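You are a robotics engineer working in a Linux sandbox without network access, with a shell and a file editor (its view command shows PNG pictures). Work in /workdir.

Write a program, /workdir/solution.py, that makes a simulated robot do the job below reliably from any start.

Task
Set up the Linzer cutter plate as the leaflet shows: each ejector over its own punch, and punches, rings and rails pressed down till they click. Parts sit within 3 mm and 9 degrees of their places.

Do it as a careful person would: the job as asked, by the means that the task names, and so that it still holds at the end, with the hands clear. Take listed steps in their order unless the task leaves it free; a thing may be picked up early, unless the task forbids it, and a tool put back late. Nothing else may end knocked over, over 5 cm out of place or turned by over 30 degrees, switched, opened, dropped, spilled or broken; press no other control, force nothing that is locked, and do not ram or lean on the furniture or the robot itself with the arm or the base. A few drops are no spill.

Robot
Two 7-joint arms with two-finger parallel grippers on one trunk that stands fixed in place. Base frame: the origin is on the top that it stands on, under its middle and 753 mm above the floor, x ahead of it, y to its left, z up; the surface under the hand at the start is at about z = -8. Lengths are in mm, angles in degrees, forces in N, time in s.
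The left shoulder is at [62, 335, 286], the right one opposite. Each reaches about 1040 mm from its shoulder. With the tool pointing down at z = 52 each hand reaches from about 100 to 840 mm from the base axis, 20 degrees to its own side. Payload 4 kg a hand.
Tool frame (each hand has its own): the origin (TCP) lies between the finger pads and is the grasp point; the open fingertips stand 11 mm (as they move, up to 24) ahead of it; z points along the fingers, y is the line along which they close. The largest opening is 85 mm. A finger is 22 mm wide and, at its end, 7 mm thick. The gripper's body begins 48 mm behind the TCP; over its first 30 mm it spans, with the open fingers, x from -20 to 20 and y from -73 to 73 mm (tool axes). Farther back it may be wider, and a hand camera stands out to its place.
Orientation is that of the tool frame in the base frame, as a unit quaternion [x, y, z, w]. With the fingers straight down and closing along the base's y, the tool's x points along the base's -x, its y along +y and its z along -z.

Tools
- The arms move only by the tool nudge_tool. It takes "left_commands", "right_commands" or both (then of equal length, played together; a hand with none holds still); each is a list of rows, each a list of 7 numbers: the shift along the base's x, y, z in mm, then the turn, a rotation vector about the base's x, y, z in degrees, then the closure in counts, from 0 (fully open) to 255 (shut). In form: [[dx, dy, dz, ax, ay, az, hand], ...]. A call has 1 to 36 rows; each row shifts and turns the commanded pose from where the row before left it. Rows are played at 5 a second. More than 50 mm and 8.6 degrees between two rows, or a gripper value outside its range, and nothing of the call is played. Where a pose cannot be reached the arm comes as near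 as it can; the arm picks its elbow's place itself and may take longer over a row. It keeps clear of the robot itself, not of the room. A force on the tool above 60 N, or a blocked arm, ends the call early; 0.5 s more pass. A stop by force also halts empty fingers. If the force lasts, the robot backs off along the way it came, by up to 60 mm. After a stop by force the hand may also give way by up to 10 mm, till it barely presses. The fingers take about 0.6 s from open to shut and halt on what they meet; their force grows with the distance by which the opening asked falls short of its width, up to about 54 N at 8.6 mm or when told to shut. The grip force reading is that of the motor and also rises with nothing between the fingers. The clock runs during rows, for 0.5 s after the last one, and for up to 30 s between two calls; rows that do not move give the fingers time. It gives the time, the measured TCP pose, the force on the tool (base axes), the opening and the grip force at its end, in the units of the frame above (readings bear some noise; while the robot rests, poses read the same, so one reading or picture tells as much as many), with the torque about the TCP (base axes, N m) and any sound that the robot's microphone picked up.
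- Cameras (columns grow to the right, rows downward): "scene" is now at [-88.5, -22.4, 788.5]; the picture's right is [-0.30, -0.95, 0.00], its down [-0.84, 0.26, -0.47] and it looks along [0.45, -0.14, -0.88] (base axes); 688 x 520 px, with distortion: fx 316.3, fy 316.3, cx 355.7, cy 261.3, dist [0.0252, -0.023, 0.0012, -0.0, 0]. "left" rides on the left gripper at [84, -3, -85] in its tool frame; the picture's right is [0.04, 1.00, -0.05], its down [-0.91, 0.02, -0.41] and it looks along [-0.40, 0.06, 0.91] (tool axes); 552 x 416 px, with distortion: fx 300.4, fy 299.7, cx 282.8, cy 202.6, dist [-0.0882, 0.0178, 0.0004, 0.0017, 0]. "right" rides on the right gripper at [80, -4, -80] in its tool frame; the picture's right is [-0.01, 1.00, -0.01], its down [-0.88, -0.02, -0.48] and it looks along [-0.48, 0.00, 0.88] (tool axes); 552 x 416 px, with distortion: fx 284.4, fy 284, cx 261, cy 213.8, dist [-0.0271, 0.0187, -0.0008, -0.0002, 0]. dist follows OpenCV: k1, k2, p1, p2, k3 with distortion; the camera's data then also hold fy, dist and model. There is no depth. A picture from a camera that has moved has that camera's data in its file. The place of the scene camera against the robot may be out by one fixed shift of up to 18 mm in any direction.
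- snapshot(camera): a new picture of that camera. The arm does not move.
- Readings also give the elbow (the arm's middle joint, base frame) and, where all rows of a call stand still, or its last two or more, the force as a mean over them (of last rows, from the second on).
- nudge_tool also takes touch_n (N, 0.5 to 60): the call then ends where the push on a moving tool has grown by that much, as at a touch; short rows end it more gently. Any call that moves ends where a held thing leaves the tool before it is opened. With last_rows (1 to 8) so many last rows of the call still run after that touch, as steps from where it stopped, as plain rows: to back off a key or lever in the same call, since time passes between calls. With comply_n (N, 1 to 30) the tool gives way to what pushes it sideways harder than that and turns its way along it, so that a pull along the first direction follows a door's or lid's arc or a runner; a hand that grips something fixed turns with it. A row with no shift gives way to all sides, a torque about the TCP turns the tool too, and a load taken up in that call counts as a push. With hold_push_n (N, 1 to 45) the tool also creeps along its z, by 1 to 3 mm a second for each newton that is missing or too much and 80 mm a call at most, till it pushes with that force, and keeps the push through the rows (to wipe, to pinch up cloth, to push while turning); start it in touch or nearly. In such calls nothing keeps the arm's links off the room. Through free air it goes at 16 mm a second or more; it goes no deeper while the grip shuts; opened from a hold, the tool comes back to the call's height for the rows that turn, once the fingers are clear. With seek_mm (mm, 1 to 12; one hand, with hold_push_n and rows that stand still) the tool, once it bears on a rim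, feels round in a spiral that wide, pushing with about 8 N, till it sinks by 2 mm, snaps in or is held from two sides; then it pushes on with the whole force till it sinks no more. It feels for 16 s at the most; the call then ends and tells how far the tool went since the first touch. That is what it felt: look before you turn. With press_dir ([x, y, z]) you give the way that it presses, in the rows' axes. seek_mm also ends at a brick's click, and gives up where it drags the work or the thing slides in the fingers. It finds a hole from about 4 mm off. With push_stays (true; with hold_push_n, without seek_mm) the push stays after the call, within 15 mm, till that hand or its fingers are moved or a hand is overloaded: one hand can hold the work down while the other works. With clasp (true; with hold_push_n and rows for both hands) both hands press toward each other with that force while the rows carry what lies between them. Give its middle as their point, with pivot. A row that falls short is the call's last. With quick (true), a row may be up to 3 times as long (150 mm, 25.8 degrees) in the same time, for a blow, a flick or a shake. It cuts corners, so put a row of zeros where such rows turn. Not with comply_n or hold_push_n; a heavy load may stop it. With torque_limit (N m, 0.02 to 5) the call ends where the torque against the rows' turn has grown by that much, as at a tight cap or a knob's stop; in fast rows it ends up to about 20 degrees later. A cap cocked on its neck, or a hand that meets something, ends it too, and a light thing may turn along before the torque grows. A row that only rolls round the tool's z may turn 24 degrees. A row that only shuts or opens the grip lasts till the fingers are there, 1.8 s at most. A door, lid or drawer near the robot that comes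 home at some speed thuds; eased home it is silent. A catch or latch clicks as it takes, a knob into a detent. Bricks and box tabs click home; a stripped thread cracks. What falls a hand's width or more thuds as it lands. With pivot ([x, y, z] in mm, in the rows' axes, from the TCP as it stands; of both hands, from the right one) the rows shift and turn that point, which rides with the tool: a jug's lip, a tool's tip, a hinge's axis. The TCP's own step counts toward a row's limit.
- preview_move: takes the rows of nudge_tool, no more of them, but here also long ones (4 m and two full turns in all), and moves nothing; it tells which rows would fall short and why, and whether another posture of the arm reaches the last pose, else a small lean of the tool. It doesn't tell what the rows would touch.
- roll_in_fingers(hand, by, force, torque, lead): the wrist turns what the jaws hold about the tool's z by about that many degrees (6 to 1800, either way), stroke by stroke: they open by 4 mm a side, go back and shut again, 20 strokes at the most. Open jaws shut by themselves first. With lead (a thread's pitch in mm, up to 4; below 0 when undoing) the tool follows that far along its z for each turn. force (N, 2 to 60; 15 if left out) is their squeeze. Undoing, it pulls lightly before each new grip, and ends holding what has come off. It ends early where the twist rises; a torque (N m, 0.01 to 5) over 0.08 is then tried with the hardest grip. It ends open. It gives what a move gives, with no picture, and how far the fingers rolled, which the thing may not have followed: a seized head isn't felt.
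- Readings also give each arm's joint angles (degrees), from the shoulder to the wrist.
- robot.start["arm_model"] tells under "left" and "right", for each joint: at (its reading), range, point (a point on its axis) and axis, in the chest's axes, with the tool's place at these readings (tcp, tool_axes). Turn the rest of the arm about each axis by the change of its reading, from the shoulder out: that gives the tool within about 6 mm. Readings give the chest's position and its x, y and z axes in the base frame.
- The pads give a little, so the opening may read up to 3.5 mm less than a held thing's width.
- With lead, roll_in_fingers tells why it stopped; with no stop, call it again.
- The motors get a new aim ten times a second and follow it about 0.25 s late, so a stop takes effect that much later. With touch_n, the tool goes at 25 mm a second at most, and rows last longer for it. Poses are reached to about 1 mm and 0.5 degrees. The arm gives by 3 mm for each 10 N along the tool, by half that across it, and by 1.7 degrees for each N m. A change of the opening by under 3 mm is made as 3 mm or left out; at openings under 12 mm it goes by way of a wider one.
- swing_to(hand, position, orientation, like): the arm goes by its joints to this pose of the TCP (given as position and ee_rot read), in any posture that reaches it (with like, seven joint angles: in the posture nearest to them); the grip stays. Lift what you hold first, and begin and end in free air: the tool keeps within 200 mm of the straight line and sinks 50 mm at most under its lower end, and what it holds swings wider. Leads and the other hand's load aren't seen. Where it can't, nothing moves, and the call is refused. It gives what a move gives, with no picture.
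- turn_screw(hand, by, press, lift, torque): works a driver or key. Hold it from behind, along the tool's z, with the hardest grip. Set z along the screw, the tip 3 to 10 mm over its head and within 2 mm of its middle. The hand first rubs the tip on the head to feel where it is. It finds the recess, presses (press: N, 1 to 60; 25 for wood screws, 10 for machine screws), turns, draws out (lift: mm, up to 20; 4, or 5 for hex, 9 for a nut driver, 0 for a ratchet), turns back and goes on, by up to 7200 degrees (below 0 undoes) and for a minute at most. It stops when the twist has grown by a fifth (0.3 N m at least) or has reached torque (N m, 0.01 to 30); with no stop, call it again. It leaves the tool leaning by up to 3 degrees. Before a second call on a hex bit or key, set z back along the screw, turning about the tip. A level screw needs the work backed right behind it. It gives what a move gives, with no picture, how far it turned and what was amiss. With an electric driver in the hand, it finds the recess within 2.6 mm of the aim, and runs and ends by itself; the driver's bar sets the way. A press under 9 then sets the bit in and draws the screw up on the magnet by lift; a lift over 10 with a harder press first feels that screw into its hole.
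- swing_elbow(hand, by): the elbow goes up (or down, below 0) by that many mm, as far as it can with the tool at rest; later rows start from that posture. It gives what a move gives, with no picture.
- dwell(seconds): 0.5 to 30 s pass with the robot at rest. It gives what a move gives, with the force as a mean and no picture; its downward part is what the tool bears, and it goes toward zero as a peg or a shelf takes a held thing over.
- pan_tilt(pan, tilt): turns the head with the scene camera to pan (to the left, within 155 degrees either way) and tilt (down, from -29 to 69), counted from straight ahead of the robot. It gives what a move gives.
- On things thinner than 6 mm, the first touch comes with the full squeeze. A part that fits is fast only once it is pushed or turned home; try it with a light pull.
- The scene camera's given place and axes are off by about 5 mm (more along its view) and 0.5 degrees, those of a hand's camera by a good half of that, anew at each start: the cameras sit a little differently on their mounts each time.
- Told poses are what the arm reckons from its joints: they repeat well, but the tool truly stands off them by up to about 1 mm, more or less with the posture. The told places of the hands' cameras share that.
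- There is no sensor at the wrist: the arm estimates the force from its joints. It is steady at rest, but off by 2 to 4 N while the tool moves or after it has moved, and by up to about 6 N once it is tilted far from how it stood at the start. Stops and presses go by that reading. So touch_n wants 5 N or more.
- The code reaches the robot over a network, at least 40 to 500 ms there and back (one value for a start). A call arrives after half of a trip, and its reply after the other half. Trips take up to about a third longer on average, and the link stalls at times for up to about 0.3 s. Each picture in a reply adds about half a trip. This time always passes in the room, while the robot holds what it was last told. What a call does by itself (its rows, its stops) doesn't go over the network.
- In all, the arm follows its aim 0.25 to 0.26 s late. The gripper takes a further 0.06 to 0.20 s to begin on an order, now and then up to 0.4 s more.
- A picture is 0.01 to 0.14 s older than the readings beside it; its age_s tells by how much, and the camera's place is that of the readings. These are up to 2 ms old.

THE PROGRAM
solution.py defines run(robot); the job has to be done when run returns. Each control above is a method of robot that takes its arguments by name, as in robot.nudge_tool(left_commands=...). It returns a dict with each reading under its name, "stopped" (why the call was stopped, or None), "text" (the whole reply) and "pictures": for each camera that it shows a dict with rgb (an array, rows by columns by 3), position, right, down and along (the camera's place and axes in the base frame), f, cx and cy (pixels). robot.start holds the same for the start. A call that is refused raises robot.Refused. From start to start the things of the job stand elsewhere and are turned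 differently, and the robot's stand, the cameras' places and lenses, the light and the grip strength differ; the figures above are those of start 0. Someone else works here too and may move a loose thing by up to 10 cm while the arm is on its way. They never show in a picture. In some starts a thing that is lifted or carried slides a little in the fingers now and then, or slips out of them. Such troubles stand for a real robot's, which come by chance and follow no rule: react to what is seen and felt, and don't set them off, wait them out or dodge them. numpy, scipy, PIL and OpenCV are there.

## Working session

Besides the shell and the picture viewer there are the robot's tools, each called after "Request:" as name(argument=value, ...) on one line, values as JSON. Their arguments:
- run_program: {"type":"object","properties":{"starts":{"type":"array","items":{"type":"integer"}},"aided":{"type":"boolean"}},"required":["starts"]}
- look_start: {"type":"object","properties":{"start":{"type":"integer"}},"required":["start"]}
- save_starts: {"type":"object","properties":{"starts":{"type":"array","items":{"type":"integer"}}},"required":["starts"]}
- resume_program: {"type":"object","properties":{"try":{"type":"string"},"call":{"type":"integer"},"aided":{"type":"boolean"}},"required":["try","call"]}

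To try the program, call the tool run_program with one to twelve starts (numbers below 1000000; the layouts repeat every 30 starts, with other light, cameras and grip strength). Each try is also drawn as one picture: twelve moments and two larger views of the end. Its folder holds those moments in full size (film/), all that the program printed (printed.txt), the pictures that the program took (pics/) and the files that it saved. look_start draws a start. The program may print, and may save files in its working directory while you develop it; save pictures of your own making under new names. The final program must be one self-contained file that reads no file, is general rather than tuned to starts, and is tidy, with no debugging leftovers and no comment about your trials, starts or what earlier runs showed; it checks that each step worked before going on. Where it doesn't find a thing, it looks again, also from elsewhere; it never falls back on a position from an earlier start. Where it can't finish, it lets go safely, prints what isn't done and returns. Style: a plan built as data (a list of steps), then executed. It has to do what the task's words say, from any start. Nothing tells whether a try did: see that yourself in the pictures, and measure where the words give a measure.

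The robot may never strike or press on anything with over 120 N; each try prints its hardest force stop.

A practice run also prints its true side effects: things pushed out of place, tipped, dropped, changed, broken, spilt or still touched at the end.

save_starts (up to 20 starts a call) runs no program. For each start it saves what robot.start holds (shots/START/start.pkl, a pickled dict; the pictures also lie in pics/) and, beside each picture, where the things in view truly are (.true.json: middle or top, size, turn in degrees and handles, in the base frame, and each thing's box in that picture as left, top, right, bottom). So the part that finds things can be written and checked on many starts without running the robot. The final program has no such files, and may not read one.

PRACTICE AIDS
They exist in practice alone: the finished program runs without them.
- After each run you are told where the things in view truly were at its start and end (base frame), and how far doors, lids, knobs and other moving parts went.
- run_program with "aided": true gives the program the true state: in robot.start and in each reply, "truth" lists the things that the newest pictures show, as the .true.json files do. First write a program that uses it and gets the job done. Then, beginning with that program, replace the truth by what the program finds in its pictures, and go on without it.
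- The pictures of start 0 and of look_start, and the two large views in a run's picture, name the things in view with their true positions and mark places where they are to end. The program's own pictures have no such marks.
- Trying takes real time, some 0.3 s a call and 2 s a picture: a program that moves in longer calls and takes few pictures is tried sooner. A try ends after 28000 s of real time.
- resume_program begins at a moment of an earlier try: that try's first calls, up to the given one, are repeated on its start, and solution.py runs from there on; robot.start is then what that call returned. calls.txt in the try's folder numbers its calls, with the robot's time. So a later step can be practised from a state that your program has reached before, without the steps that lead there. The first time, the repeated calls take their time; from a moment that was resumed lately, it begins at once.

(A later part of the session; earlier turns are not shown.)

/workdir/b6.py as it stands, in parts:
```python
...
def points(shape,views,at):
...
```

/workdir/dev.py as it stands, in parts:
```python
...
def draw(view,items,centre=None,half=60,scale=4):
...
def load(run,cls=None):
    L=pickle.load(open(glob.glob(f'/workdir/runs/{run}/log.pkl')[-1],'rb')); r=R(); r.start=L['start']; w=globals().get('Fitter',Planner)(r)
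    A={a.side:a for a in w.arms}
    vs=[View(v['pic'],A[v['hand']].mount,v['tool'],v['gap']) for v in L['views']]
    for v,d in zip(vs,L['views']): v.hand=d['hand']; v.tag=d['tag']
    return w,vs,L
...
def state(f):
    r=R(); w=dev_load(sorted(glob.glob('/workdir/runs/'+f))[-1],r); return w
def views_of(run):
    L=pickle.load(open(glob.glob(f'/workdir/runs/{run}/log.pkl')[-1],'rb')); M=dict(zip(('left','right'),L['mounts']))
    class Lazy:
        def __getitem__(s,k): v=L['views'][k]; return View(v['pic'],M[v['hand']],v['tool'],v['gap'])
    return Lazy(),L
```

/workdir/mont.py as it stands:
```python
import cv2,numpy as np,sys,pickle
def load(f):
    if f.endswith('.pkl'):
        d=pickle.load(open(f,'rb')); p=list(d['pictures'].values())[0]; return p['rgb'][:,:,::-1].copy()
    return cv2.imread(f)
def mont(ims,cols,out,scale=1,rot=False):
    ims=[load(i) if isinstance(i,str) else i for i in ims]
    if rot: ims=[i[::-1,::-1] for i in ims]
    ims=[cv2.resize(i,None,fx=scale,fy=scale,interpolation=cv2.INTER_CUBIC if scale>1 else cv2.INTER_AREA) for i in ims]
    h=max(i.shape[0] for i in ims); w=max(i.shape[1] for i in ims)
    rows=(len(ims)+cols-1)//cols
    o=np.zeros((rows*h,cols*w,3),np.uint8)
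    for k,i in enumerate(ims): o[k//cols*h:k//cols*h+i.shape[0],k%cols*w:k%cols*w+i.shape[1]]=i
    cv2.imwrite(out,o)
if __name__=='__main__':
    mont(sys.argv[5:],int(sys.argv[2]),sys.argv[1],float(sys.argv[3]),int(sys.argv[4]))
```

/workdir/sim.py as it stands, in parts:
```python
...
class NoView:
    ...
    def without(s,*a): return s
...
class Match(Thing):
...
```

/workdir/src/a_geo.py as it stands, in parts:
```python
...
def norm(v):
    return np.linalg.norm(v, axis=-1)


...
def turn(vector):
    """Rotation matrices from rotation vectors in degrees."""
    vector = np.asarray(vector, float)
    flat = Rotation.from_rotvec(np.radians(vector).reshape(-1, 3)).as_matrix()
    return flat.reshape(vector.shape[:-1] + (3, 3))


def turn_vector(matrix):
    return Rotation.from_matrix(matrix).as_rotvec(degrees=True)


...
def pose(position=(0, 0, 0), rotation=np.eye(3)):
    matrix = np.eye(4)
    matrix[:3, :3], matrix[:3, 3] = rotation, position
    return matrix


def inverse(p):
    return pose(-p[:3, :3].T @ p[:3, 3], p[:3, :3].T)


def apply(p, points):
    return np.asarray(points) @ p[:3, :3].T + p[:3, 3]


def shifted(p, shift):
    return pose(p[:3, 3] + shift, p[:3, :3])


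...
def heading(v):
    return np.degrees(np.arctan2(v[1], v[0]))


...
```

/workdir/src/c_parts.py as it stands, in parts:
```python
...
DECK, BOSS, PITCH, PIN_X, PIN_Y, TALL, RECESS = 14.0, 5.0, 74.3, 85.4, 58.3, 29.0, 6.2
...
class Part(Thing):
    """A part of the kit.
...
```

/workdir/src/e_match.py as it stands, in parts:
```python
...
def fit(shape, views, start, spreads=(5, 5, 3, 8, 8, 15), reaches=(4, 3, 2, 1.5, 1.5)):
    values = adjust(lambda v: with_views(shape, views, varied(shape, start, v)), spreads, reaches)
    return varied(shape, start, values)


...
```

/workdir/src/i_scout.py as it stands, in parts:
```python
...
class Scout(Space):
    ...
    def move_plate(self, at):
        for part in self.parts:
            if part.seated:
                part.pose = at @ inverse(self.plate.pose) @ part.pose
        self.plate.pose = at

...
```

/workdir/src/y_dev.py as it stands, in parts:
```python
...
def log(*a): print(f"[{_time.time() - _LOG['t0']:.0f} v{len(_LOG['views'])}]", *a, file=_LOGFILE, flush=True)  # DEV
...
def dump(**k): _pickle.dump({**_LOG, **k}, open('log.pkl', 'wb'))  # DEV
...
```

```bash
cd /workdir && cat dev.py | head -90; cat src/y_dev.py; ls runs/022_start156 | head -30
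```

```text
import os
os.environ['OMP_NUM_THREADS']=os.environ['OPENBLAS_NUM_THREADS']='1'
OFFLINE=1
import pickle,glob,sys,time
for _f in sorted(glob.glob('/workdir/src/*.py')): exec(compile(open(_f).read(),_f,'exec'))
from mont import mont
np.set_printoptions(precision=2,suppress=True,linewidth=170)
def draw(view,items,centre=None,half=60,scale=4):
    im=view.rgb[:,:,::-1].copy(); im[view.free==0]=im[view.free==0]//2+np.uint8([40,0,0])
    o=np.zeros(2)
    if centre is not None:
        o=view.project(np.array(centre,float)).round()-half
        im=cv2.warpAffine(im,np.c_[np.eye(2),-o],(2*half,2*half))
    im=cv2.resize(im,None,fx=scale,fy=scale,interpolation=cv2.INTER_CUBIC)
    for k,(sh,at) in enumerate(items):
        i,px,n,l=view.edges(sh,at)
        for p in ((px-o+.5)*scale-.5).round().astype(int):
            if abs(p).max()<1e4: cv2.circle(im,(int(p[0]),int(p[1])),1 if scale>2 else 0,[(0,255,0),(255,0,255),(0,255,255),(255,255,0)][k%4],-1)
    return im
def qpose(p,q): return pose(p,Rotation.from_quat(q).as_matrix())
import json
class R: pass
def load(run,cls=None):
    L=pickle.load(open(glob.glob(f'/workdir/runs/{run}/log.pkl')[-1],'rb')); r=R(); r.start=L['start']; w=globals().get('Fitter',Planner)(r)
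    A={a.side:a for a in w.arms}
    vs=[View(v['pic'],A[v['hand']].mount,v['tool'],v['gap']) for v in L['views']]
    for v,d in zip(vs,L['views']): v.hand=d['hand']; v.tag=d['tag']
    return w,vs,L
def truth(s):
    out={}
    for f in glob.glob(f'/workdir/shots/{s}/pics/*.true.json'):
        for t in json.load(open(f))['things']: out[(t['name'],tuple(t['centre']))]=t
    return list(out.values())
def state(f):
    r=R(); w=dev_load(sorted(glob.glob('/workdir/runs/'+f))[-1],r); return w
def views_of(run):
    L=pickle.load(open(glob.glob(f'/workdir/runs/{run}/log.pkl')[-1],'rb')); M=dict(zip(('left','right'),L['mounts']))
    class Lazy:
        def __getitem__(s,k): v=L['views'][k]; return View(v['pic'],M[v['hand']],v['tool'],v['gap'])
    return Lazy(),L
import pickle as _pickle, time as _time  # DEV
_LOG = dict(views=[], notes=[], t0=_time.time(), tag='', calls=0)  # DEV
np.set_printoptions(precision=2, suppress=True, linewidth=200, legacy='1.25')  # DEV
_LOGFILE = None if 'OFFLINE' in globals() else open('log.txt', 'w')  # DEV
def log(*a): print(f"[{_time.time() - _LOG['t0']:.0f} v{len(_LOG['views'])}]", *a, file=_LOGFILE, flush=True)  # DEV
def keep_view(arm, picture): _LOG['views'].append(dict(hand=arm.side, tag=_LOG['tag'], pic=picture, tool=arm.tool, gap=arm.gap, truth=_LOG.get('truth'), clock=arm.readings['clock']))  # DEV
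def keep(**k): _LOG['notes'].append(dict(n=len(_LOG['views']), **k))  # DEV
def dump(**k): _pickle.dump({**_LOG, **k}, open('log.pkl', 'wb'))  # DEV
def note_reply(n, k, r):  # DEV
    if n in ('preview_move', 'pan_tilt'): return  # DEV
    side = k.get('hand') or k.get('camera') or ('left' if 'left_commands' in k else 'right')  # DEV
    extra = [l[:110] for l in r['text'].split('\n') if l.startswith(('heard', 'stopped', 'left hand', 'right hand', 'the '))]  # DEV
    options = {a: b for a, b in k.items() if a.endswith(('_n', '_mm'))}  # DEV
    if (extra or options) and side != 'scene': log('  reply', side, n, len(k.get(side + '_commands', [])), options, r.get('clock'), r.get(side + '_position'), 'F', r.get(side + '_force'), 'gap', r.get(side + '_finger_gap'), extra)  # DEV
import os as _os, json as _json  # DEV
_CFG = _json.load(open('/workdir/cfg.json')) if 'CFG' not in globals() and _os.path.exists('/workdir/cfg.json') else globals().get('CFG', {})  # DEV
class dev_wrap:  # DEV
    def __init__(s, r): s.r, s.start, s.Refused = r, r.start, r.Refused  # DEV
    def __getattr__(s, n):  # DEV
        def f(**k): _LOG['calls'] += 1; assert _time.time() - _LOG['t0'] < 3600; r = getattr(s.r, n)(**k); _LOG['truth'] = r.get('truth'); note_reply(n, k, r); return r  # DEV
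        return f  # DEV
class _P(_pickle.Pickler):  # DEV
    def persistent_id(s, o): return 'robot' if isinstance(o, dev_wrap) else o.__name__ if isinstance(o, type) and globals().get(o.__name__) is o and o.__module__ == __name__ else None  # DEV
def dev_load(f, robot):  # DEV
    u = _pickle.Unpickler(open(f, 'rb')); u.persistent_load = lambda i: robot if i == 'robot' else globals()[i]; return u.load()  # DEV
def dev_state(w):  # DEV
    import copyreg  # DEV
    for k in ('pictures', 'arm_model'): w.arms[0].readings.pop(k, None)  # DEV
    _P(open(f"state{_LOG['calls']:04d}.pkl", 'wb')).dump(w)  # DEV
def dev_resume(robot):  # DEV
    if robot.start['clock'] > 1: _LOG['calls'] = int(_CFG['state'][-8:-4]); w = dev_load(_CFG['state'], robot); w.arms[0].readings.update(robot.start); w.__dict__.setdefault('parked', {}); return w  # DEV
def dev_run(w):  # DEV
    try:  # DEV
        if not w.parts: w.survey(); w.done = 0  # DEV
        for step in make_plan(w.pockets, w.scale)[w.done:_CFG.get('until', 99)]:  # DEV
            dev_state(w); log('=====', step.part, step.place, 'call', _LOG['calls'])  # DEV
            if w.done not in _CFG.get('skip', []) and not w.fit_part(step.part, step.seats): print('NOT DONE', step.part); break  # DEV
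            w.done += 1  # DEV
        dev_state(w); w.withdraw(); print('done', w.done)  # DEV
    except Exception:  # DEV
        import traceback; print(traceback.format_exc()[-700:]); log(traceback.format_exc())  # DEV
    dev_state(w); dump(start=w.robot.start, mounts=[a.mount for a in w.arms], scale=w.scale)  # DEV
calls.txt
film
film.png
log.pkl
log.txt
pics
printed.txt
solution.py
state0053.pkl
state0091.pkl
state0223.pkl
state0286.pkl
state0319.pkl
state0356.pkl
state0389.pkl
state0428.pkl
state0466.pkl
state1009.pkl
state1011.pkl
```

```bash
cd /workdir && grep -h 'seated?' runs/02[0-2]*/log.txt runs/019*/log.txt | sed -E 's/^\[[0-9]+ v[0-9]+\] seated\? //; s/(star|heart|diamond) //' | awk '{print $1, $2}' | sort | awk '{a[$1]=a[$1]" "$2} END{for(k in a) print k, a[k]}'
```

```text
punch  0.32 0.32 0.34 0.37 0.44 0.45 0.49 0.49 0.51 0.52 0.54 0.57 0.58 0.58 0.58 0.58 0.59 0.59 0.59 0.59 0.61 0.61 0.61 0.61 0.62 0.63 0.63 0.63 0.64 0.64 0.64 0.65 0.66 0.67 0.67 0.67 0.68 0.68 0.68 0.68 0.68 0.69 0.69 0.69 0.69 0.69 0.69 0.69 0.69 0.69 0.7 0.7 0.71 0.71 0.71 0.71 0.71 0.71 0.72 0.72 0.72 0.73 0.73 0.73 0.74 0.75 0.75 0.75 0.76 0.76 0.76 0.76 0.77 0.77 0.77 0.78 0.78 0.78 0.79 0.81 0.81 0.81 0.81 0.81 0.81 0.82 0.83 0.84 0.84 0.85
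rail  0.45 0.46 0.54 0.56 0.6 0.61 0.63 0.63 0.64 0.66 0.66 0.66 0.67 0.68 0.68 0.69 0.7 0.7 0.7 0.71 0.72 0.72 0.73 0.73 0.74 0.75 0.75 0.76 0.76 0.77 0.77 0.77 0.78 0.78 0.79 0.79 0.8 0.8 0.81 0.81 0.82 0.82 0.82 0.83 0.84 0.84 0.85 0.86 0.87 0.87
ejector  0.82 0.82 0.82 0.82 0.82 0.82 0.83 0.83 0.84 0.84 0.84 0.85 0.86 0.86 0.87 0.87 0.87 0.87 0.87 0.87 0.87 0.87 0.88 0.88 0.88 0.88 0.89 0.89 0.89 0.89 0.89 0.89 0.89 0.89 0.9 0.9 0.9 0.9 0.9 0.9 0.9 0.9 0.9 0.9 0.91 0.91 0.91 0.91 0.91 0.91 0.91 0.91 0.91 0.91 0.91 0.91 0.92 0.92 0.92 0.92 0.92 0.92 0.92 0.92 0.93 0.93 0.93 0.93 0.93 0.93 0.93 0.93 0.93 0.93 0.94 0.94 0.94 0.94
ring  0.45 0.49 0.49 0.53 0.53 0.54 0.62 0.65 0.67 0.68 0.7 0.71 0.71 0.72 0.72 0.72 0.73 0.73 0.74 0.74 0.74 0.74 0.74 0.75 0.75 0.75 0.75 0.76 0.76 0.77 0.77 0.77 0.77 0.77 0.77 0.77 0.78 0.78 0.78 0.78 0.78 0.78 0.78 0.79 0.79 0.79 0.79 0.8 0.8 0.8 0.8 0.8 0.8 0.8 0.8 0.8 0.81 0.81 0.81 0.81 0.81 0.81 0.81 0.81 0.81 0.81 0.81 0.81 0.81 0.81 0.81 0.82 0.82 0.83 0.83 0.83 0.83 0.83 0.83 0.84 0.84 0.85 0.85 0.85 0.85 0.85 0.85 0.85 0.86 0.86 0.87 0.87 0.87 0.87 0.87 0.88 0.88 0.88 0.88 0.89 0.89 0.9 0.93 0.98
```

```bash
cd /workdir && grep -E 'seated\? [a-z ]* 0\.([34]|5[0-4]) ?' runs/02[0-2]*/log.txt runs/019*/log.txt | cut -c1-200; cat > v1.py <<'E'
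from dev import *
V,L=views_of('022_start156'); w=state('022_start156/state1009.pkl')
ims=[]
ring=[p for p in w.parts if p.kind=='ring'][0]
for n in L['notes']:
    if n['what']=='verify' and n['name']=='ring':
        v=V[n['n']-1]; c=apply(n['pose'],ring.shape.middle)
        ims+= [draw(v,[],c,75,3),draw(v,[(ring.shape,n['pose'])],c,75,3)]
cv2.imwrite('/tmp/a.png',np.vstack([np.hstack(ims[2::2]),np.hstack(ims[3::2])]))
E
python3 v1.py; cat src/c_parts.py
```

```text
runs/020_start101/log.txt:[429 v20] seated? star punch 0.49 [0.52 0.06 0.8 ] [0.02 0.11 1.59] click 0 0.17815485436014847
runs/020_start101/log.txt:[433 v21] seated? star punch 0.49 [-0.05  0.04  0.71] [-0.25  0.17  2.03] click 0 0.172101262203737
runs/020_start101/log.txt:[439 v22] seated? star punch 0.52 [-0.1  -0.1   0.79] [0.09 0.35 2.7 ] click 0 0.15556470781322487
runs/020_start101/log.txt:[1345 v89] seated? rail 0.54 [ 0.44 -0.11  3.06] [ 0.33 -0.68 -0.34] click 3 
runs/020_start103/log.txt:[1365 v137] seated? rail 0.45 [ 0.01 -0.32  2.33] [ 0.11 -0.12 -0.54] click 1 
runs/020_start106/log.txt:[537 v30] seated? heart punch 0.45 [ 0.15 -0.63  1.34] [ 0.21 -0.51 -1.17] click 1 0.17465240862291867
runs/020_start106/log.txt:[541 v31] seated? heart punch 0.37 [ 0.18 -0.1   2.  ] [ 0.42 -0.69 -0.33] click 1 0.21400479353005192
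runs/020_start106/log.txt:[547 v32] seated? heart punch 0.32 [-0.14  0.17  2.44] [ 0.58 -0.57  0.33] click 1 0.23545116296188554
runs/020_start111/log.txt:[500 v28] seated? star punch 0.51 [-0.04 -0.06  0.99] [-0.19  0.17  1.92] click 0 0.1483588259376969
runs/021_start123/log.txt:[974 v50] seated? diamond punch 0.54 [-0.35  0.5   0.77] [-0.36 -0.28 -2.3 ] click 1 0.18110987961196243
runs/021_start141/log.txt:[1896 v113] seated? rail 0.46 [-0.06  0.06  2.88] [ 0.22  0.76 -0.14] click 3 
runs/022_start156/log.txt:[1235 v88] seated? ring 0.45 [-0.75 -0.14  0.96] [-0.03 -0.32  0.2 ] click 5 
runs/022_start156/log.txt:[1239 v89] seated? ring 0.49 [0.05 0.27 1.6 ] [-0.25 -0.29 -0.71] click 5 
runs/022_start156/log.txt:[1244 v90] seated? ring 0.49 [0.09 0.02 1.64] [-0.34 -0.15 -1.05] click 5 
runs/022_start160/log.txt:[1302 v87] seated? ring 0.53 [-0.93 -0.11  1.07] [ 0.1  -0.34 -0.13] click 4 
runs/019_start87/log.txt:[397 v28] seated? heart punch 0.44 [ 0.26 -0.28  1.11] [-0.14  0.27  1.09] click 1 0.15290389499392162
runs/019_start87/log.txt:[401 v29] seated? heart punch 0.34 [-0.57  0.27  0.25] [-0.66 -0.32 -1.96] click 1 0.21222308076735483
runs/019_start87/log.txt:[408 v30] seated? heart punch 0.32 [-0.53  0.42  0.35] [-0.6  -0.49 -2.06] click 1 0.2528584876809035
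runs/019_start87/log.txt:[1434 v106] seated? ring 0.54 [-0.43  0.75  0.66] [-0.25 -0.08  0.26] click 4 
runs/019_start89/log.txt:[1332 v85] seated? ring 0.53 [-0.79  0.16  1.27] [-0.1 -0.2  0.3] click 3 
# --------------------------------------------------------------------------- the kit and the gripper

# Proportions of the kit for a plate 240 mm long; its true scale is measured.
DECK, BOSS, PITCH, PIN_X, PIN_Y, TALL, RECESS = 14.0, 5.0, 74.3, 85.4, 58.3, 29.0, 6.2
HALF_HEART = np.array([[11.25, 0.7], [12.5, 4.5], [11.4, 8.5], [8.35, 11.05], [4.1, 10.95]])
FIGURES = {  # core outline, the punch's margin around it, turns that map it onto itself
    "star": (polar(np.tile([12.45, 6.4], 5), 90 + 36 * np.arange(10)), 1.0, 5),
    "heart": (np.vstack([[0, -12.05], HALF_HEART, [0, 7.25], HALF_HEART[::-1] * [-1, 1]]), 0.0, 1),
    "diamond": (np.array([[9.7, 0], [0, 13.55], [-9.7, 0], [0, -13.55]]), 0.65, 2),
}
KIT = [(kind, name) for kind in ("punch", "ejector") for name in FIGURES] + [("ring", "")] * 3 + [("rail", "")] * 2


def figure(name, play=0.0):
    core, margin, _ = FIGURES[name]
    return widened(core, margin + play)


def flutes(radius, corners):
    a = np.arange(corners) * 360 / corners
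    return polar(radius + 0.52 * np.cos(np.radians(12 * a)) - 0.09 * np.cos(np.radians(24 * a)), a)


def scaled(walls, scale, spacing):
    return Shape([(o * scale, low * scale, high * scale, *rest) for o, low, high, *rest in walls], spacing)


def plate_shape(scale, pockets=(), spacing=3.0):
    walls = [(rectangle(239.1, 139.2), 0, DECK, False, False)]
    for x in (-PITCH, 0, PITCH):
        walls.append((circle(21.9) + [x, 0], DECK, DECK + BOSS - 0.3, False, True))
    for x, name in zip((-PITCH, 0, PITCH), pockets):
        walls.append((figure(name, 1.1 if name == "diamond" else 0.75) + [x, 0], DECK, DECK + BOSS - 0.3, True, True))
    for centre in rectangle(2 * PIN_X, 2 * PIN_Y):
        walls.append((circle(3, 10) + centre, DECK, DECK + 11.5, False, True))
    return scaled(walls, scale, spacing)


def part_shape(kind, name, scale, spacing):
    if kind == "punch":
        return scaled([(figure(name), 0, TALL, False, False)], scale, spacing)
    if kind == "ejector":
        return scaled([(circle(21.35), 0.4, 14.8, False, False),
                       (figure(name, 1.3 if name == "diamond" else 0.95), 0.4, 14.8, True, False)], scale, spacing)
    if kind == "rail":
        holes = [(circle(4.0, 8) + [x, 0], 0.3, TALL - 0.3, True, False) for x in (-PIN_X, PIN_X)]
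        return scaled([(rectangle(220.6, 18), 0.3, TALL - 0.3, False, False)] + holes, scale, 2 * spacing)
    corners = 72 if spacing < 3 else 36
    ring = scaled([(flutes(23.55, corners), 0, TALL, False, False),
                   (flutes(23.5, corners), 0, TALL, True, False)], scale, 1.3 * spacing)
    below_bevel = (ring.wall == 0) & (ring.points[:, 2] < ring.height - 1)
    ring.points[below_bevel, :2] *= 1.045
    ring.outline, ring.corners = ring.outline * 1.045, ring.corners * [1.045, 1.045, 1]
    ring.extents[:, :-2] *= 1.045
    return ring


def hollow_punch(name, scale):
    """A punch with the hollow in its cutting end, for when it is known which end that is."""
    punch = scaled([(figure(name), 0, TALL, False, False), (figure(name, -0.6), TALL - RECESS, TALL, True, True)], scale, 2.0)
    punch.length[(punch.wall == 1) & (punch.points[:, 2] > punch.height - 0.1)] = 0
    return punch


def slab(length, width, height, spacing=8.0):
    return Shape([(rectangle(length, width), 0, height, False, False)], spacing)


def fingertip(gap):
    """How far the fingertips stand ahead of the TCP at this opening."""
    return np.sqrt(57.5 ** 2 - (gap / 2 - 5.6) ** 2) - 33.0


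def closure_for(gap):
    return float(np.interp(gap, [0, 11.2, 21.6, 31.7, 41.6, 52.1, 85], [252, 220, 190, 160, 130, 100, 0]))


def finger_boxes(gap):
    """The fingers and their links as boxes (low corner, high corner) in the tool frame."""
    tip, half = fingertip(gap), gap / 2
    boxes = np.array([[[-11, half, tip - 15], [11, half + 7.5, tip]],
                      [[-11, half, tip - 38], [11, half + 15, tip - 15]],
                      [[-14, half, tip - 44], [14, half + 24, tip - 38]],
                      [[-20, half, tip - 62], [20, half + 32, tip - 44]],
                      [[-20, 0, -95], [20, 58 + 0.4 * half, tip - 59]]])
    return np.concatenate([boxes, np.sort(boxes * [1, -1, 1], axis=1)])


def box_skin(box, spacing):
    points = grid(*[np.linspace(a, b, int((b - a) / spacing) + 2) for a, b in np.transpose(box)])
    return points[(np.isclose(points, box[0]) | np.isclose(points, box[1])).any(1)]


BODY_BOXES = [[[-38, -38, -145], [38, 38, -70]],    # palm
              [[38, -28, -122], [112, 28, -72]],    # hand camera
              [[-46, -50, -205], [80, 50, -145]]]   # wrist


def pad_model(gap):
    """The two finger pads as a shape, and its pose in the tool frame."""
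    arc = polar(5.3, np.linspace(0, 90, 5)) + [5.7, -5.3]
    outline = np.vstack([[11, -35], arc, arc[::-1] * [-1, 1], [-11, -35]])
    pads = Shape([(outline, gap / 2, gap / 2 + 6.4, False, False),
                  (outline, -gap / 2 - 6.4, -gap / 2, False, False)], 1.0)
    x, y, z = pads.points.T
    rubber = (x > 10.99) & (abs(z) < gap / 2 + 0.01)
    z[rubber] += 1.15 * np.sign(z[rubber])
    pads.length[y < -33] = 0
    return pads, pose(Z * fingertip(gap), turn(90 * X))


@lru_cache(maxsize=None)
def gripper_skin(gap):
    """Points on the gripper's surface in the tool frame, for an opening in whole mm."""
    spacings = [5, 8, 14, 18, 30] * 2 + [35] * 3
    points = np.vstack([box_skin(box, s) for box, s in zip([*finger_boxes(gap), *np.array(BODY_BOXES)], spacings)])
    pads, tips = pad_model(gap)
    rounded, limit = apply(tips, pads.points[pads.along[:, 2] == 0]), fingertip(gap) - 3
    return np.vstack([points[points[:, 2] < limit], rounded[rounded[:, 2] > limit]])


class Thing:
    """A body on the table; its pose is None while its place is unknown."""

    def __init__(self, name, shape, at=None):
        self.name, self.shape, self.pose = name, shape, at

    @property
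    def middle(self):
        return apply(self.pose, self.shape.middle)


class Part(Thing):
    """A part of the kit.

    `entry` is how far above its seat it first meets its guide. If it stops higher than `proud`, it has caught on a rim.
    """

    def __init__(self, kind, figure_name, scale):
        super().__init__(f"{figure_name} {kind}".strip(), part_shape(kind, figure_name, scale, 2.0))
        self.kind, self.figure, self.seated = kind, figure_name, False
        self.moves = self.mishaps = 0
        self.sketch = part_shape(kind, figure_name, scale, 4.5)
        self.detail = hollow_punch(figure_name, scale) if kind == "punch" else self.shape
        self.entry = scale * {"punch": BOSS, "ejector": TALL - BOSS, "ring": BOSS + 15, "rail": 14}[kind]
        self.proud = 6.0 if kind == "rail" else 3.4
        self.fold = FIGURES[figure_name][2] if figure_name else {"ring": 12, "rail": 2}[kind]
        self.flip = turned(np.eye(4), turn(180 * Y), self.shape.corners.mean(0) * Z)
        self.symmetries = [pose(rotation=turn(Z * 360 * k / self.fold)) for k in range(self.fold)]

    @property
    def tilt(self):
        return angle_between(self.pose[:3, 2], Z)

    def flats(self):
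        """The directions across it in which flat pads hold it steady."""
        hull = self.shape.outline[ConvexHull(self.shape.outline).vertices]
        lengths = norm(np.roll(hull, -1, 0) - hull)
        angles = heading(side_normals(hull)[lengths > 0.4 * lengths.max()].T)
        return [np.r_[way, 0] for way in polar(1, np.unique((angles % 180).round(1) % 180))]

    def squeeze(self, across):
        """Its width in this direction, and the middle between the places where the pads would touch."""
        reach = self.shape.corners @ across
        ends = [self.shape.corners[abs(reach - end) < 0.2] for end in (reach.min(), reach.max())]
        along = np.cross(across, Z)
        spans = np.sort([[(end @ along).min(), (end @ along).max()] for end in ends], axis=None)
        middle = self.shape.middle + along * spans[1:3].mean()
        return np.ptp(reach), middle + across * ((reach.min() + reach.max()) / 2 - middle @ across)

    def attitudes(self):
        """The ways it may lie on a level top."""
        if self.kind == "rail":
            return [turn(Z * a) @ turn(X * roll) for a, roll in grid(range(0, 180, 2), [0, 90])]
        spins = turn(np.outer(np.arange(0, 360 / self.fold, 15), Z))
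        lying = [turn(Z * a) @ turn(X * 90) @ spin for a in range(0, 180, 15) for spin in spins]
        return [*spins, *(lying if self.kind == "punch" or self.kind == "ring" and self.mishaps else [])]
```

View /tmp/a.png

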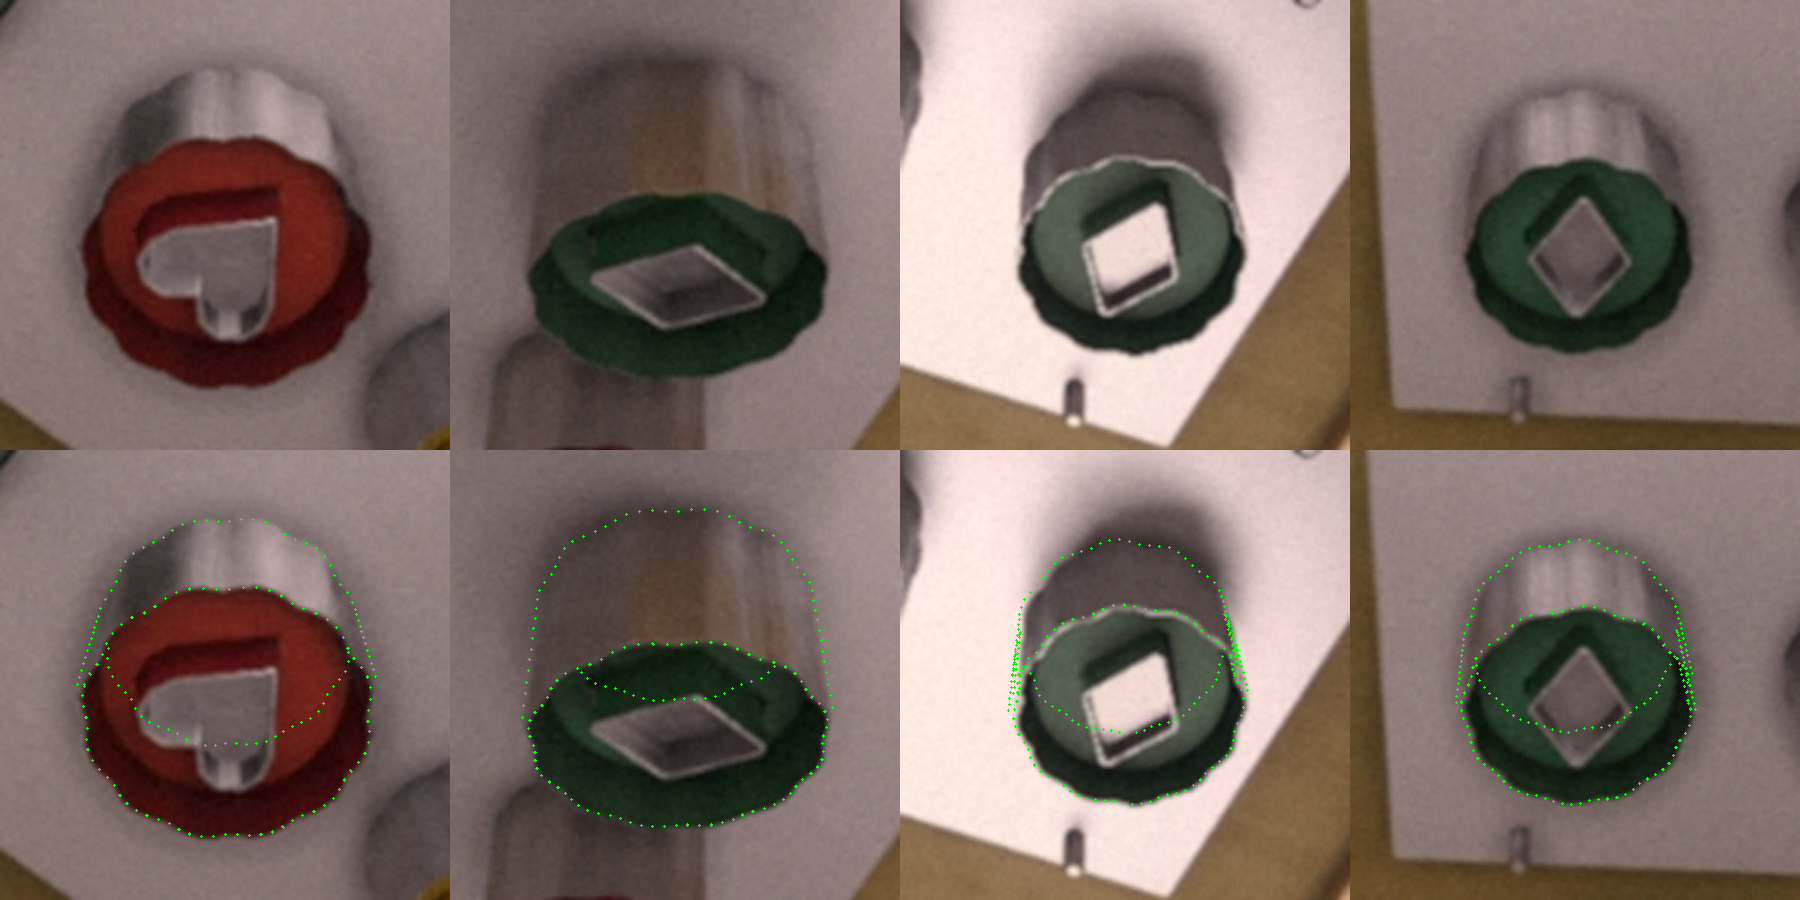

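```bash
cd /workdir && cat src/d_view.py; grep -n "def press" -A32 src/g_arm.py; grep -h -A8 'TROUBLE the ring does not click' runs/02[0-2]*/log.txt runs/019*/log.txt | grep -E 'inspect|standoff' | cut -c1-130
```

```text
# --------------------------------------------------------------------------- pictures

def lookup(image, pixels):
    pixels = np.asarray(pixels, np.float32)
    table = pixels.reshape(len(pixels), -1, 2)
    values = [cv2.remap(image, table[i:i + 30000], None, cv2.INTER_LINEAR) for i in range(0, len(table), 30000)]
    return np.concatenate(values).reshape(pixels.shape[:-1] + image.shape[2:])


class View:
    """One picture with its camera. `mount` is the shared correction of that camera's told pose."""

    def __init__(self, picture, mount, tool=None, gap=85.0):
        self.rgb = np.asarray(picture["rgb"])
        axes = np.array([picture["right"], picture["down"], picture["along"]]).T
        self.told = pose(picture["position"], Rotation.from_matrix(axes).as_matrix())
        self.mount, self.tool, self.gap = mount, tool, gap
        self.focal = np.array([picture["f"], picture.get("fy", picture["f"])])
        self.centre = np.array([picture["cx"], picture["cy"]])
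        self.distortion = picture.get("dist", np.zeros(5))
        self.size = np.array(self.rgb.shape[1::-1])
        logs = np.log(self.rgb.astype(np.float32) + 25)
        self.colour = logs @ np.float32([[0.3, 0.6, 0.1], [0.9, -0.9, 0], [0.4, 0.4, -0.8]]).T
        sharp = cv2.GaussianBlur(self.colour, (0, 0), 0.6) - cv2.GaussianBlur(self.colour, (0, 0), 4)
        self.slope = [cv2.Scharr(sharp, -1, 1, 0) / 32, cv2.Scharr(sharp, -1, 0, 1) / 32]
        self.grain = max(0.003, float(np.median(norm(np.dstack(self.slope)))))
        self.free = self.unmasked().free
        if tool is not None:
            for box in finger_boxes(gap):
                self.blank(apply(tool, grid(*box.T)), 3)

    @property
    def pose(self):
        return self.told @ self.mount

    @property
    def eye(self):
        return self.pose[:3, 3]

    def project(self, points):
        camera = self.pose
        local = (points - camera[:3, 3]) @ camera[:3, :3]
        depth = np.maximum(local[..., 2], 1.0)
        x, y = local[..., 0] / depth, local[..., 1] / depth
        k1, k2, p1, p2, k3 = self.distortion
        r = np.minimum(x * x + y * y, 2.2)
        gain = 1 + r * (k1 + r * (k2 + r * k3)) + 2 * np.clip(p1 * y + p2 * x, -0.02, 0.02)
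        return np.stack([x * gain + p2 * r, y * gain + p1 * r], axis=-1) * self.focal + self.centre

    def blank(self, points, margin):
        """Rules out the part of the picture that these points' hull covers."""
        ahead = points[(points - self.eye) @ self.pose[:3, 2] > 10]
        if len(ahead):
            hull = cv2.convexHull(self.project(ahead).round().astype(np.int32))
            cv2.fillConvexPoly(self.free, hull, 0)
            cv2.polylines(self.free, [hull], True, 0, 2 * margin + 1)

    def unmasked(self):
        view = copy(self)
        view.free = np.pad(np.ones(self.size[::-1] - 6, np.uint8), 3)
        return view

    def without(self, things, flats=()):
        """This picture with the things ruled out, and of the flat ones just their edges."""
        view = copy(self)
        view.free = self.free.copy()
        for thing in things:
            if thing not in flats:
                view.blank(apply(thing.pose, thing.shape.points), 2)
        for flat in flats:
            _, pixels, normals, lengths = self.edges(flat.shape, flat.pose)
            half = normals[:, ::-1] * [0.5, -0.5] * lengths[:, None]
            cv2.polylines(view.free, list(np.stack([pixels - half, pixels + half], 1).round().astype(np.int32)), False, 0, 6)
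        return view

    def busyness(self, points):
        """How much the picture round each point shows edges of all directions, unlike wood grain."""
        gx, gy = self.slope
        weight = self.free / ((gx * gx + gy * gy).sum(2) + (6 * self.grain) ** 2)
        a, b, c = (cv2.GaussianBlur((p * q).sum(2) * weight, (0, 0), 2700 / self.eye[2])
                   for p, q in ((gx, gx), (gx, gy), (gy, gy)))
        return lookup((a + c) / 2 - np.hypot((a - c) / 2, b), self.project(points))

    def shows(self, pixels):
        column, row = np.moveaxis(np.clip(pixels.round(), 0, self.size - 1).astype(int), -1, 0)
        return self.free[row, column] > 0

    def covers(self, point, radius):
        """Whether anything within the radius of the point may show, and from near enough to tell."""
        distance = norm(point - self.eye)
        outside = abs(self.project(np.array(point)) - self.size / 2) - self.size / 2
        return distance < 400 + radius / 2 and outside.max() < radius * self.focal[0] / distance

    def edges(self, shape, at):
        """The shape's edge points that show in this picture: indices, pixels, normals, lengths in pixels."""
        index = shape.visible(apply(inverse(at), self.eye))
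        pixels = self.project(apply(at, shape.points[index]))
        shown = self.shows(pixels)
        index, pixels = index[shown], pixels[shown]
        along = (self.project(apply(at, shape.points[index] + 0.1 * shape.along[index])) - pixels) * 10
        normals = unit(along[:, ::-1] * [1, -1])
        return index, pixels, normals, norm(along) * shape.length[index]

    def contrast(self, pixels, normals, offsets):
        """How strongly the picture changes across each edge point, at offsets along its normal."""
        where = pixels[:, None] + normals[:, None] * offsets[:, None]
        gx, gy = (lookup(slope, where) for slope in self.slope)
        nx, ny = normals.astype(np.float32).T[..., None, None]
        across, along = ((gx * nx + gy * ny) ** 2).sum(-1), ((gy * nx - gx * ny) ** 2).sum(-1)
        return np.sqrt(np.maximum(across - 2 * along, 0)) / self.grain


97:    def pressing(self, posture, tool, force):
98-        """The pose to aim at so that the yielding arm stays at the tool pose and pushes straight down."""
99-        tcp, _, points, axes = (v[0] for v in self.forward(posture[None]))
100-        levers = np.cross(axes, tcp - points)
101-        bends = -JOINT_GIVE * force * levers[:, 2] / 1000
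102-        return pose(tool[:3, 3] + np.radians(bends) @ levers - TOOL_GIVE * force * Z, turn(bends @ axes) @ tool[:3, :3])
103-
104-    def room(self, postures):
105-        return np.minimum(postures - self.low, self.high - postures)
106-
107-    def postures(self, goal):
108-        """Postures that reach the goal, with the elbow swung to several sides."""
109-        reach = goal[:3, 3] - self.hand * goal[:3, 2] - self.shoulder
110-        span, way = norm(reach), unit(reach)
111-        if not 225 < span < self.upper + self.fore - 8:
112-            return np.empty((0, 7))
113-        along = (span ** 2 + self.upper ** 2 - self.fore ** 2) / (2 * span)
114-        up = unit(Z - way * way[2])
115-        swings = polar(np.sqrt(self.upper ** 2 - along ** 2), np.repeat([-45, -30, -15, 0, 15, 30, 45], 4))
116-        elbows = way * along + swings @ [up, np.cross(way, up)]
117-        flips = [np.resize([1, 1, -1, -1], len(elbows)), 1, np.resize([1, -1], len(elbows))]
118-        frame, angles = np.tile(np.eye(3), (len(elbows), 1, 1)), []
119-        for limb, flip in zip([elbows, reach - elbows, goal[None, :3, 2]], flips):
120-            local = (unit(limb)[:, None] @ frame)[:, 0]
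121-            angles += [heading(local.T * flip), flip * angle_between(local, Z)]
122-            frame = frame @ turn(angles[-2][:, None] * Z) @ turn(angles[-1][:, None] * Y)
123-        angles.append(heading((frame.transpose(0, 2, 1) @ goal[:3, :3] @ self.tool.T)[:, :, 0].T))
124-        return self.follow(np.transpose(angles) * np.sign(self.axes.sum(1)), goal, 4)
125-
126-    def strain(self, postures):
127-        """Grows as postures near the joints' ends, straighten the wrist or swing the elbow aside."""
128-        _, _, points, axes = self.forward(postures)
129-        cramped = (np.maximum(0, [30, 20, 30, 8, 30, 20, 40] - self.room(postures)) ** 2).sum(1) / 60
--
256:    def press(self, most):
257-        """Builds up a straight downward push till something clicks or the fingers slip, and takes it off again.
258-
259-        Tells whether it got through all its steps.
260-        """
261-        start, posture, clicks, force = self.tool, self.posture, self.clicks, 0.0
262-        for wanted in (14, 23, 31, 37, most - 4, most, most):
263-            force += wanted - self.reading("force")[2]
264-            drift = (self.tool - start)[:3, 3] * [1, 1, 0]
265-            stopped = self.move(self.linkage.pressing(posture, shifted(start, -drift), min(force, wanted + 20)), stride=4)
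266-            log("  press", wanted, round(force), "F", self.reading("force"), "drift", (self.tool - start)[:3, 3], self.gap, self.clicks > clicks)  # DEV
267-            ended = stopped or self.clicks > clicks or self.miss(start)[0] > 3.0
268-            if ended:
269-                break
270-        self.move(start, stride=8)
271-        return not ended
272-
273-    def swing(self, goal, posture):
274-        try:
275-            reply = self.robot.swing_to(hand=self.side, position=goal[:3, 3].tolist(), like=posture.tolist(),
276-                                        orientation=Rotation.from_matrix(goal[:3, :3]).as_quat().tolist())
277-        except self.robot.Refused as refusal:
278-            log("refused", refusal)  # DEV
279-            raise Blocked(f"the {self.side} arm cannot get there") from refusal
280-        stopped = self.heed(reply)["stopped"]
281-        self.aim = self.tool if stopped else goal
282-        return stopped
283-
284-    def set_gap(self, gap):
285-        self.closure = 255.0 if gap <= 0 else closure_for(gap)
286-        self.play([[0.0] * 6 + [self.closure]])
287-
288-    def miss(self, goal):
[1127 v75] inspect ring right {'ring': (0.67, 1.57)} moved [ 0.52  0.32 -0.64] [0.66, 0.67]
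[1131 v76] standoff 0.66 254 [ 0.02 -0.06 -0.09] [321.42  55.14  19.76]
[1140 v119] inspect ring left {'ring': (0.67, 1.55)} moved [0.14 0.71 1.01] [0.7, 0.63]
[1143 v120] standoff 0.8 269 [-0.14 -0.41 -0.41] [347.   160.32  24.63]
[1080 v68] inspect ring right {'ring': (0.62, 1.43)} moved [-0.05 -0.05  0.21] [0.64, 0.61]
[1083 v69] standoff 0.76 347 [ 0.09 -0.01 -0.13] [ 351.77 -172.09   21.46]
[1475 v113] inspect ring left {'ring': (0.65, 1.54)} moved [0.62 0.37 0.47] [0.67, 0.63]
[1477 v114] standoff 0.79 263 [-0.23 -0.03 -0.2 ] [322.84 -41.42  18.3 ]
[1581 v118] inspect ring right {'ring': (0.6, 1.29)} moved [ 0.17 -0.13  0.21] [0.6, 0.6]
[1585 v119] standoff 0.59 331 [-0.22 -0.03 -0.02] [ 322.81 -112.84   18.05]
[1266 v98] inspect ring right {'ring': (0.73, 1.87)} moved [0.47 0.9  0.3 ] [0.71, 0.74]
[1269 v99] standoff 0.72 269 [-0.17  0.01  0.06] [356.69 -17.18  27.66]
[1037 v80] inspect ring right {'ring': (0.7, 1.77)} moved [0.03 0.4  1.02] [0.7, 0.7]
[1039 v81] standoff 0.72 245 [-0.04  0.02 -0.03] [345.54  50.49  21.45]
[1143 v69] inspect ring right {'ring': (0.71, 1.89)} moved [-0.48 -0.34  0.21] [0.69, 0.73]
[1146 v70] standoff 0.83 261 [-0.27 -0.1  -0.12] [ 349.08 -117.23   19.74]
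[1559 v148] inspect ring right {'ring': (0.82, 2.46)} moved [-0.5   0.25  1.81] [0.81, 0.83]
[1562 v149] standoff 0.89 208 [-0.06  0.12 -0.1 ] [331.32 118.86  23.34]
[1121 v62] inspect ring left {'ring': (0.6, 1.34)} moved [0.17 0.42 2.31] [0.64, 0.56]
[1123 v63] standoff 0.71 262 [ 0.15  0.34 -0.16] [356.23 139.14  22.09]
[1367 v89] inspect ring left {'ring': (0.6, 1.22)} moved [0.43 1.09 0.09] [0.62, 0.57]
[1371 v90] standoff 0.58 246 [-0.27 -0.01 -0.06] [319.1  -45.18  17.85]
[1452 v94] inspect ring right {'ring': (0.66, 1.58)} moved [-0.76 -0.9   1.28] [0.71, 0.6]
[1455 v95] standoff 0.85 220 [-2.02 -0.54 -0.08] [ 319.43 -117.56   16.82]
[1257 v81] inspect ring right {'ring': (0.78, 3.11)} moved [-0.06  0.61  1.22] [0.77, 0.78]
[1260 v82] standoff 0.82 293 [-0.11 -0.09 -0.09] [366.28  87.55  18.81]
[1330 v86] inspect ring left {'ring': (0.73, 2.92)} moved [0.04 0.37 0.87] [0.71, 0.74]
[1333 v87] standoff 0.81 284 [ 0.02  0.09 -0.11] [374.25  14.16  18.48]
[1125 v74] inspect ring right {'ring': (0.71, 2.89)} moved [-0.67  0.11  0.59] [0.72, 0.7]
[1128 v75] standoff 0.81 263 [-0.01  0.16 -0.05] [375.31 124.7   28.18]
[1627 v95] inspect ring right {'ring': (0.81, 3.23)} moved [0.15 0.41 0.47] [0.78, 0.84]
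[1630 v96] standoff 0.87 313 [-0.06 -0.12 -0.16] [341.46 -52.81  28.7 ]
[1205 v62] inspect ring right {'ring': (0.77, 3.16)} moved [-1.06 -1.53  0.29] [0.77, 0.78]
[1208 v63] standoff 0.81 330 [0.07 0.05 0.02] [352.98 138.97  21.35]
[1231 v78] inspect ring left {'ring': (0.62, 2.57)} moved [-0.22  0.02  0.38] [0.68, 0.57]
[1234 v79] standoff 0.73 246 [ 0.11  0.08 -0.09] [319.31 -44.88  18.28]
[1331 v83] inspect ring right {'ring': (0.64, 2.63)} moved [-0.06 -1.16  1.02] [0.71, 0.58]
[1337 v84] standoff 0.8 219 [ 0.04 -0.21 -0.07] [ 321.16 -117.57   18.51]
[944 v67] inspect ring right {'ring': (0.62, 1.44)} moved [-0.21  0.29  0.85] [0.72, 0.5]
[947 v68] standoff 0.79 297 [-0.12 -0.18 -0.32] [347.98  79.31  18.92]
[911 v72] inspect ring right {'ring': (0.78, 2.18)} moved [0.03 0.4  1.03] [0.77, 0.79]
[914 v73] standoff 0.84 274 [ 0.04  0.01 -0.1 ] [377.59  75.33  21.24]
[1311 v98] inspect ring right {'ring': (0.64, 1.53)} moved [ 0.1  -0.67  0.83] [0.64, 0.64]
[1315 v99] standoff 0.65 338 [ 0.06 -0.01 -0.05] [ 359.5  -280.14   27.  ]
[963 v67] inspect ring left {'ring': (0.64, 1.54)} moved [-0.92 -0.15  1.48] [0.73, 0.55]
[966 v68] standoff 0.69 350 [-0.01  0.04 -0.05] [ 347.49 -225.93   20.36]
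[1137 v72] inspect ring right {'ring': (0.69, 1.73)} moved [-0.08 -0.42 -0.41] [0.65, 0.72]
[1140 v73] standoff 0.69 309 [-0.05  0.04  0.04] [ 344.26 -301.51   19.32]
```

```bash
cd /workdir && grep -n "crosswise" src/*.py; cat > v2.py <<'E'
from dev import *
import re
run=sys.argv[1]
V,L=views_of(run)
fs=sorted(glob.glob(f'/workdir/runs/{run}/state*.pkl'))
txt=open(f'/workdir/runs/{run}/log.txt').read()
steps=[(int(m[0]),int(m[1])) for m in re.findall(r'v(\d+)\] ===== .* call (\d+)',txt)]
def top(shape):
    s=copy(shape); s.length=shape.length*(shape.points[:,2]>shape.height-7.5); return s
plate=None; out=[]
for n in L['notes']:
    if n['what']=='plate': plate=n['pose']
    if n['what']!='verify': continue
    call=[c for v,c in steps if v<n['n']][-1]
    w=state(f'{run}/state{call:04d}.pkl'); 
    v=V[n['n']-1]
    seated=[p for p in w.parts if p.seated]
    w.move_plate(plate)
    def ev(kind,fig,seat,tag,extra=()):
        part=Part(kind,fig,w.scale); res=[]
        th=seated+list(extra)
        far=[t for t in th if norm((t.middle-seat[:3,3])[:2])>10]
        for shape,vs in ((part.shape,[v.without(th)]),(part.detail,[v.without(far)]),(top(part.detail),[v.without(far)]),(top(part.shape),[v.without(far)])):
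            at=fit(shape,vs,shifted(seat,Z),(1,1,1,1,1,3),(4,3,2,1.5)); e=inverse(seat)@at; m=Match(shape,vs,at)
            ok=norm(e[:2,3])<2.5 and e[2,3]<part.proud and norm(turn_vector(e[:3,:3]))<8
            res.append((round(m.share,2),round(m.length),int(ok),round(e[2,3],1)))
        out.append((run,n['n'],kind,tag,res))
    kind=n['name'].split()[-1]; fig=n['name'].split()[0] if ' ' in n['name'] else ''
    loc=inverse(plate)@n['pose']; s=w.scale
    fold=Part(kind,fig,s).fold; a=round(heading(loc[:3,0])/(360/fold))*360/fold
    x=round(loc[0,3]/(PITCH*s))*PITCH*s
    if kind=='rail':
        y=np.sign(loc[1,3])*PIN_Y*s; ev(kind,fig,plate@pose([0,y,DECK*s]),'pos')
        if not any(p.kind=='rail' for p in seated): ev(kind,fig,plate@pose([0,-y,DECK*s]),'neg')
    else:
        seat=plate@pose([x,0,(DECK+BOSS*(kind=='ejector'))*s],turn(Z*a)); ev(kind,fig,seat,'pos')
        if kind=='ejector':
            e=Part(kind,fig,s); e.pose=seat; ev('ring','',plate@pose([x,0,DECK*s]),'neg',[e])
        if kind=='punch':
            e=Part(kind,fig,s); e.pose=seat; ev('ejector',fig,plate@pose([x,0,(DECK+BOSS)*s]),'neg',[e])
            k=round(x/(PITCH*s))+2
            if k<3: ev('punch',w.pockets[k],plate@pose([x+PITCH*s,0,DECK*s]),'neg',[e])
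pickle.dump(out,open(f'ds/v2_{run}.pkl','wb'))
E
ls -d runs/02[0-2]_* runs/019_* | xargs -n1 basename | timeout 550 xargs -P2 -n1 python3 v2.py 2>&1 | tail -5
python3 - <<'E'
import pickle,glob,numpy as np
R=[r for f in glob.glob('/workdir/ds/v2_*.pkl') for r in pickle.load(open(f,'rb'))]
np.set_printoptions(precision=2,linewidth=200,suppress=True)
for kind in ('punch','ejector','ring','rail'):
  for k in range(4):
    P=np.array([r[4][k] for r in R if r[2]==kind and r[3]=='pos']); N=np.array([r[4][k] for r in R if r[2]==kind and r[3]=='neg'])
    N=N[N[:,1]>30]
    print(kind,k,len(P),'pos low',np.sort(P[:,0])[:8],'notok',(P[:,2]==0).sum(),'z',np.percentile(P[:,3],[0,50,100]),'| neg',len(N),np.sort(N[:,0])[::-1][:5])
E
```

```text
src/b_shape.py:66:        self.crosswise = abs(self.along @ (X if self.radius > 2 * self.height else Z)) < 0.9
src/e_match.py:109:                totals += [scores.sum(1), scores @ shape.crosswise[index]]
punch 0 90 pos low [0.26 0.26 0.27 0.3  0.44 0.45 0.49 0.51] notok 0 z [0.3 1.  1.7] | neg 63 [0.82 0.81 0.7  0.65 0.62]
punch 1 90 pos low [0.25 0.26 0.28 0.31 0.42 0.44 0.45 0.5 ] notok 0 z [0.4 1.1 1.7] | neg 63 [0.77 0.76 0.7  0.7  0.68]
punch 2 90 pos low [0.2  0.21 0.24 0.35 0.36 0.42 0.52 0.56] notok 0 z [-0.1  1.   1.5] | neg 63 [0.77 0.76 0.7  0.68 0.65]
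punch 3 90 pos low [0.17 0.2  0.21 0.22 0.33 0.43 0.43 0.58] notok 0 z [0.5 1.  1.7] | neg 63 [0.82 0.81 0.74 0.66 0.62]
ejector 0 78 pos low [0.82 0.82 0.82 0.82 0.82 0.82 0.83 0.83] notok 0 z [-0.7  -0.05  0.8 ] | neg 90 [0.57 0.57 0.55 0.52 0.51]
ejector 1 78 pos low [0.6  0.6  0.62 0.63 0.64 0.64 0.65 0.65] notok 0 z [-0.6   0.05  0.9 ] | neg 90 [0.5  0.49 0.48 0.47 0.46]
ejector 2 78 pos low [0.57 0.61 0.63 0.64 0.64 0.65 0.65 0.67] notok 0 z [-0.5  0.1  0.8] | neg 90 [0.44 0.44 0.42 0.42 0.39]
ejector 3 78 pos low [0.57 0.61 0.63 0.64 0.64 0.65 0.65 0.67] notok 0 z [-0.5  0.1  0.8] | neg 90 [0.44 0.44 0.42 0.42 0.39]
ring 0 104 pos low [0.45 0.53 0.53 0.54 0.6  0.62 0.65 0.67] notok 0 z [-1.2  0.7  1.8] | neg 78 [0.42 0.38 0.36 0.36 0.35]
ring 1 104 pos low [0.51 0.55 0.56 0.58 0.59 0.62 0.64 0.64] notok 0 z [-1.9  0.7  1.9] | neg 78 [0.42 0.42 0.39 0.38 0.37]
ring 2 104 pos low [0.81 0.84 0.85 0.85 0.86 0.86 0.87 0.87] notok 0 z [-1.6  0.6  1.8] | neg 78 [0.43 0.4  0.37 0.37 0.35]
ring 3 104 pos low [0.81 0.84 0.85 0.85 0.86 0.86 0.87 0.87] notok 0 z [-1.6  0.6  1.8] | neg 78 [0.43 0.4  0.37 0.37 0.35]
rail 0 50 pos low [0.16 0.45 0.46 0.54 0.6  0.61 0.63 0.64] notok 0 z [-0.1  1.8  3.9] | neg 27 [0.37 0.34 0.33 0.32 0.31]
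rail 1 50 pos low [0.16 0.45 0.46 0.54 0.6  0.61 0.63 0.64] notok 0 z [-0.1  1.8  3.9] | neg 27 [0.37 0.34 0.33 0.32 0.31]
rail 2 50 pos low [0.17 0.47 0.5  0.56 0.62 0.63 0.65 0.66] notok 0 z [-0.1  1.7  3.7] | neg 27 [0.69 0.57 0.54 0.52 0.52]
rail 3 50 pos low [0.17 0.47 0.5  0.56 0.62 0.63 0.65 0.66] notok 0 z [-0.1  1.7  3.7] | neg 27 [0.69 0.57 0.54 0.52 0.52]
```

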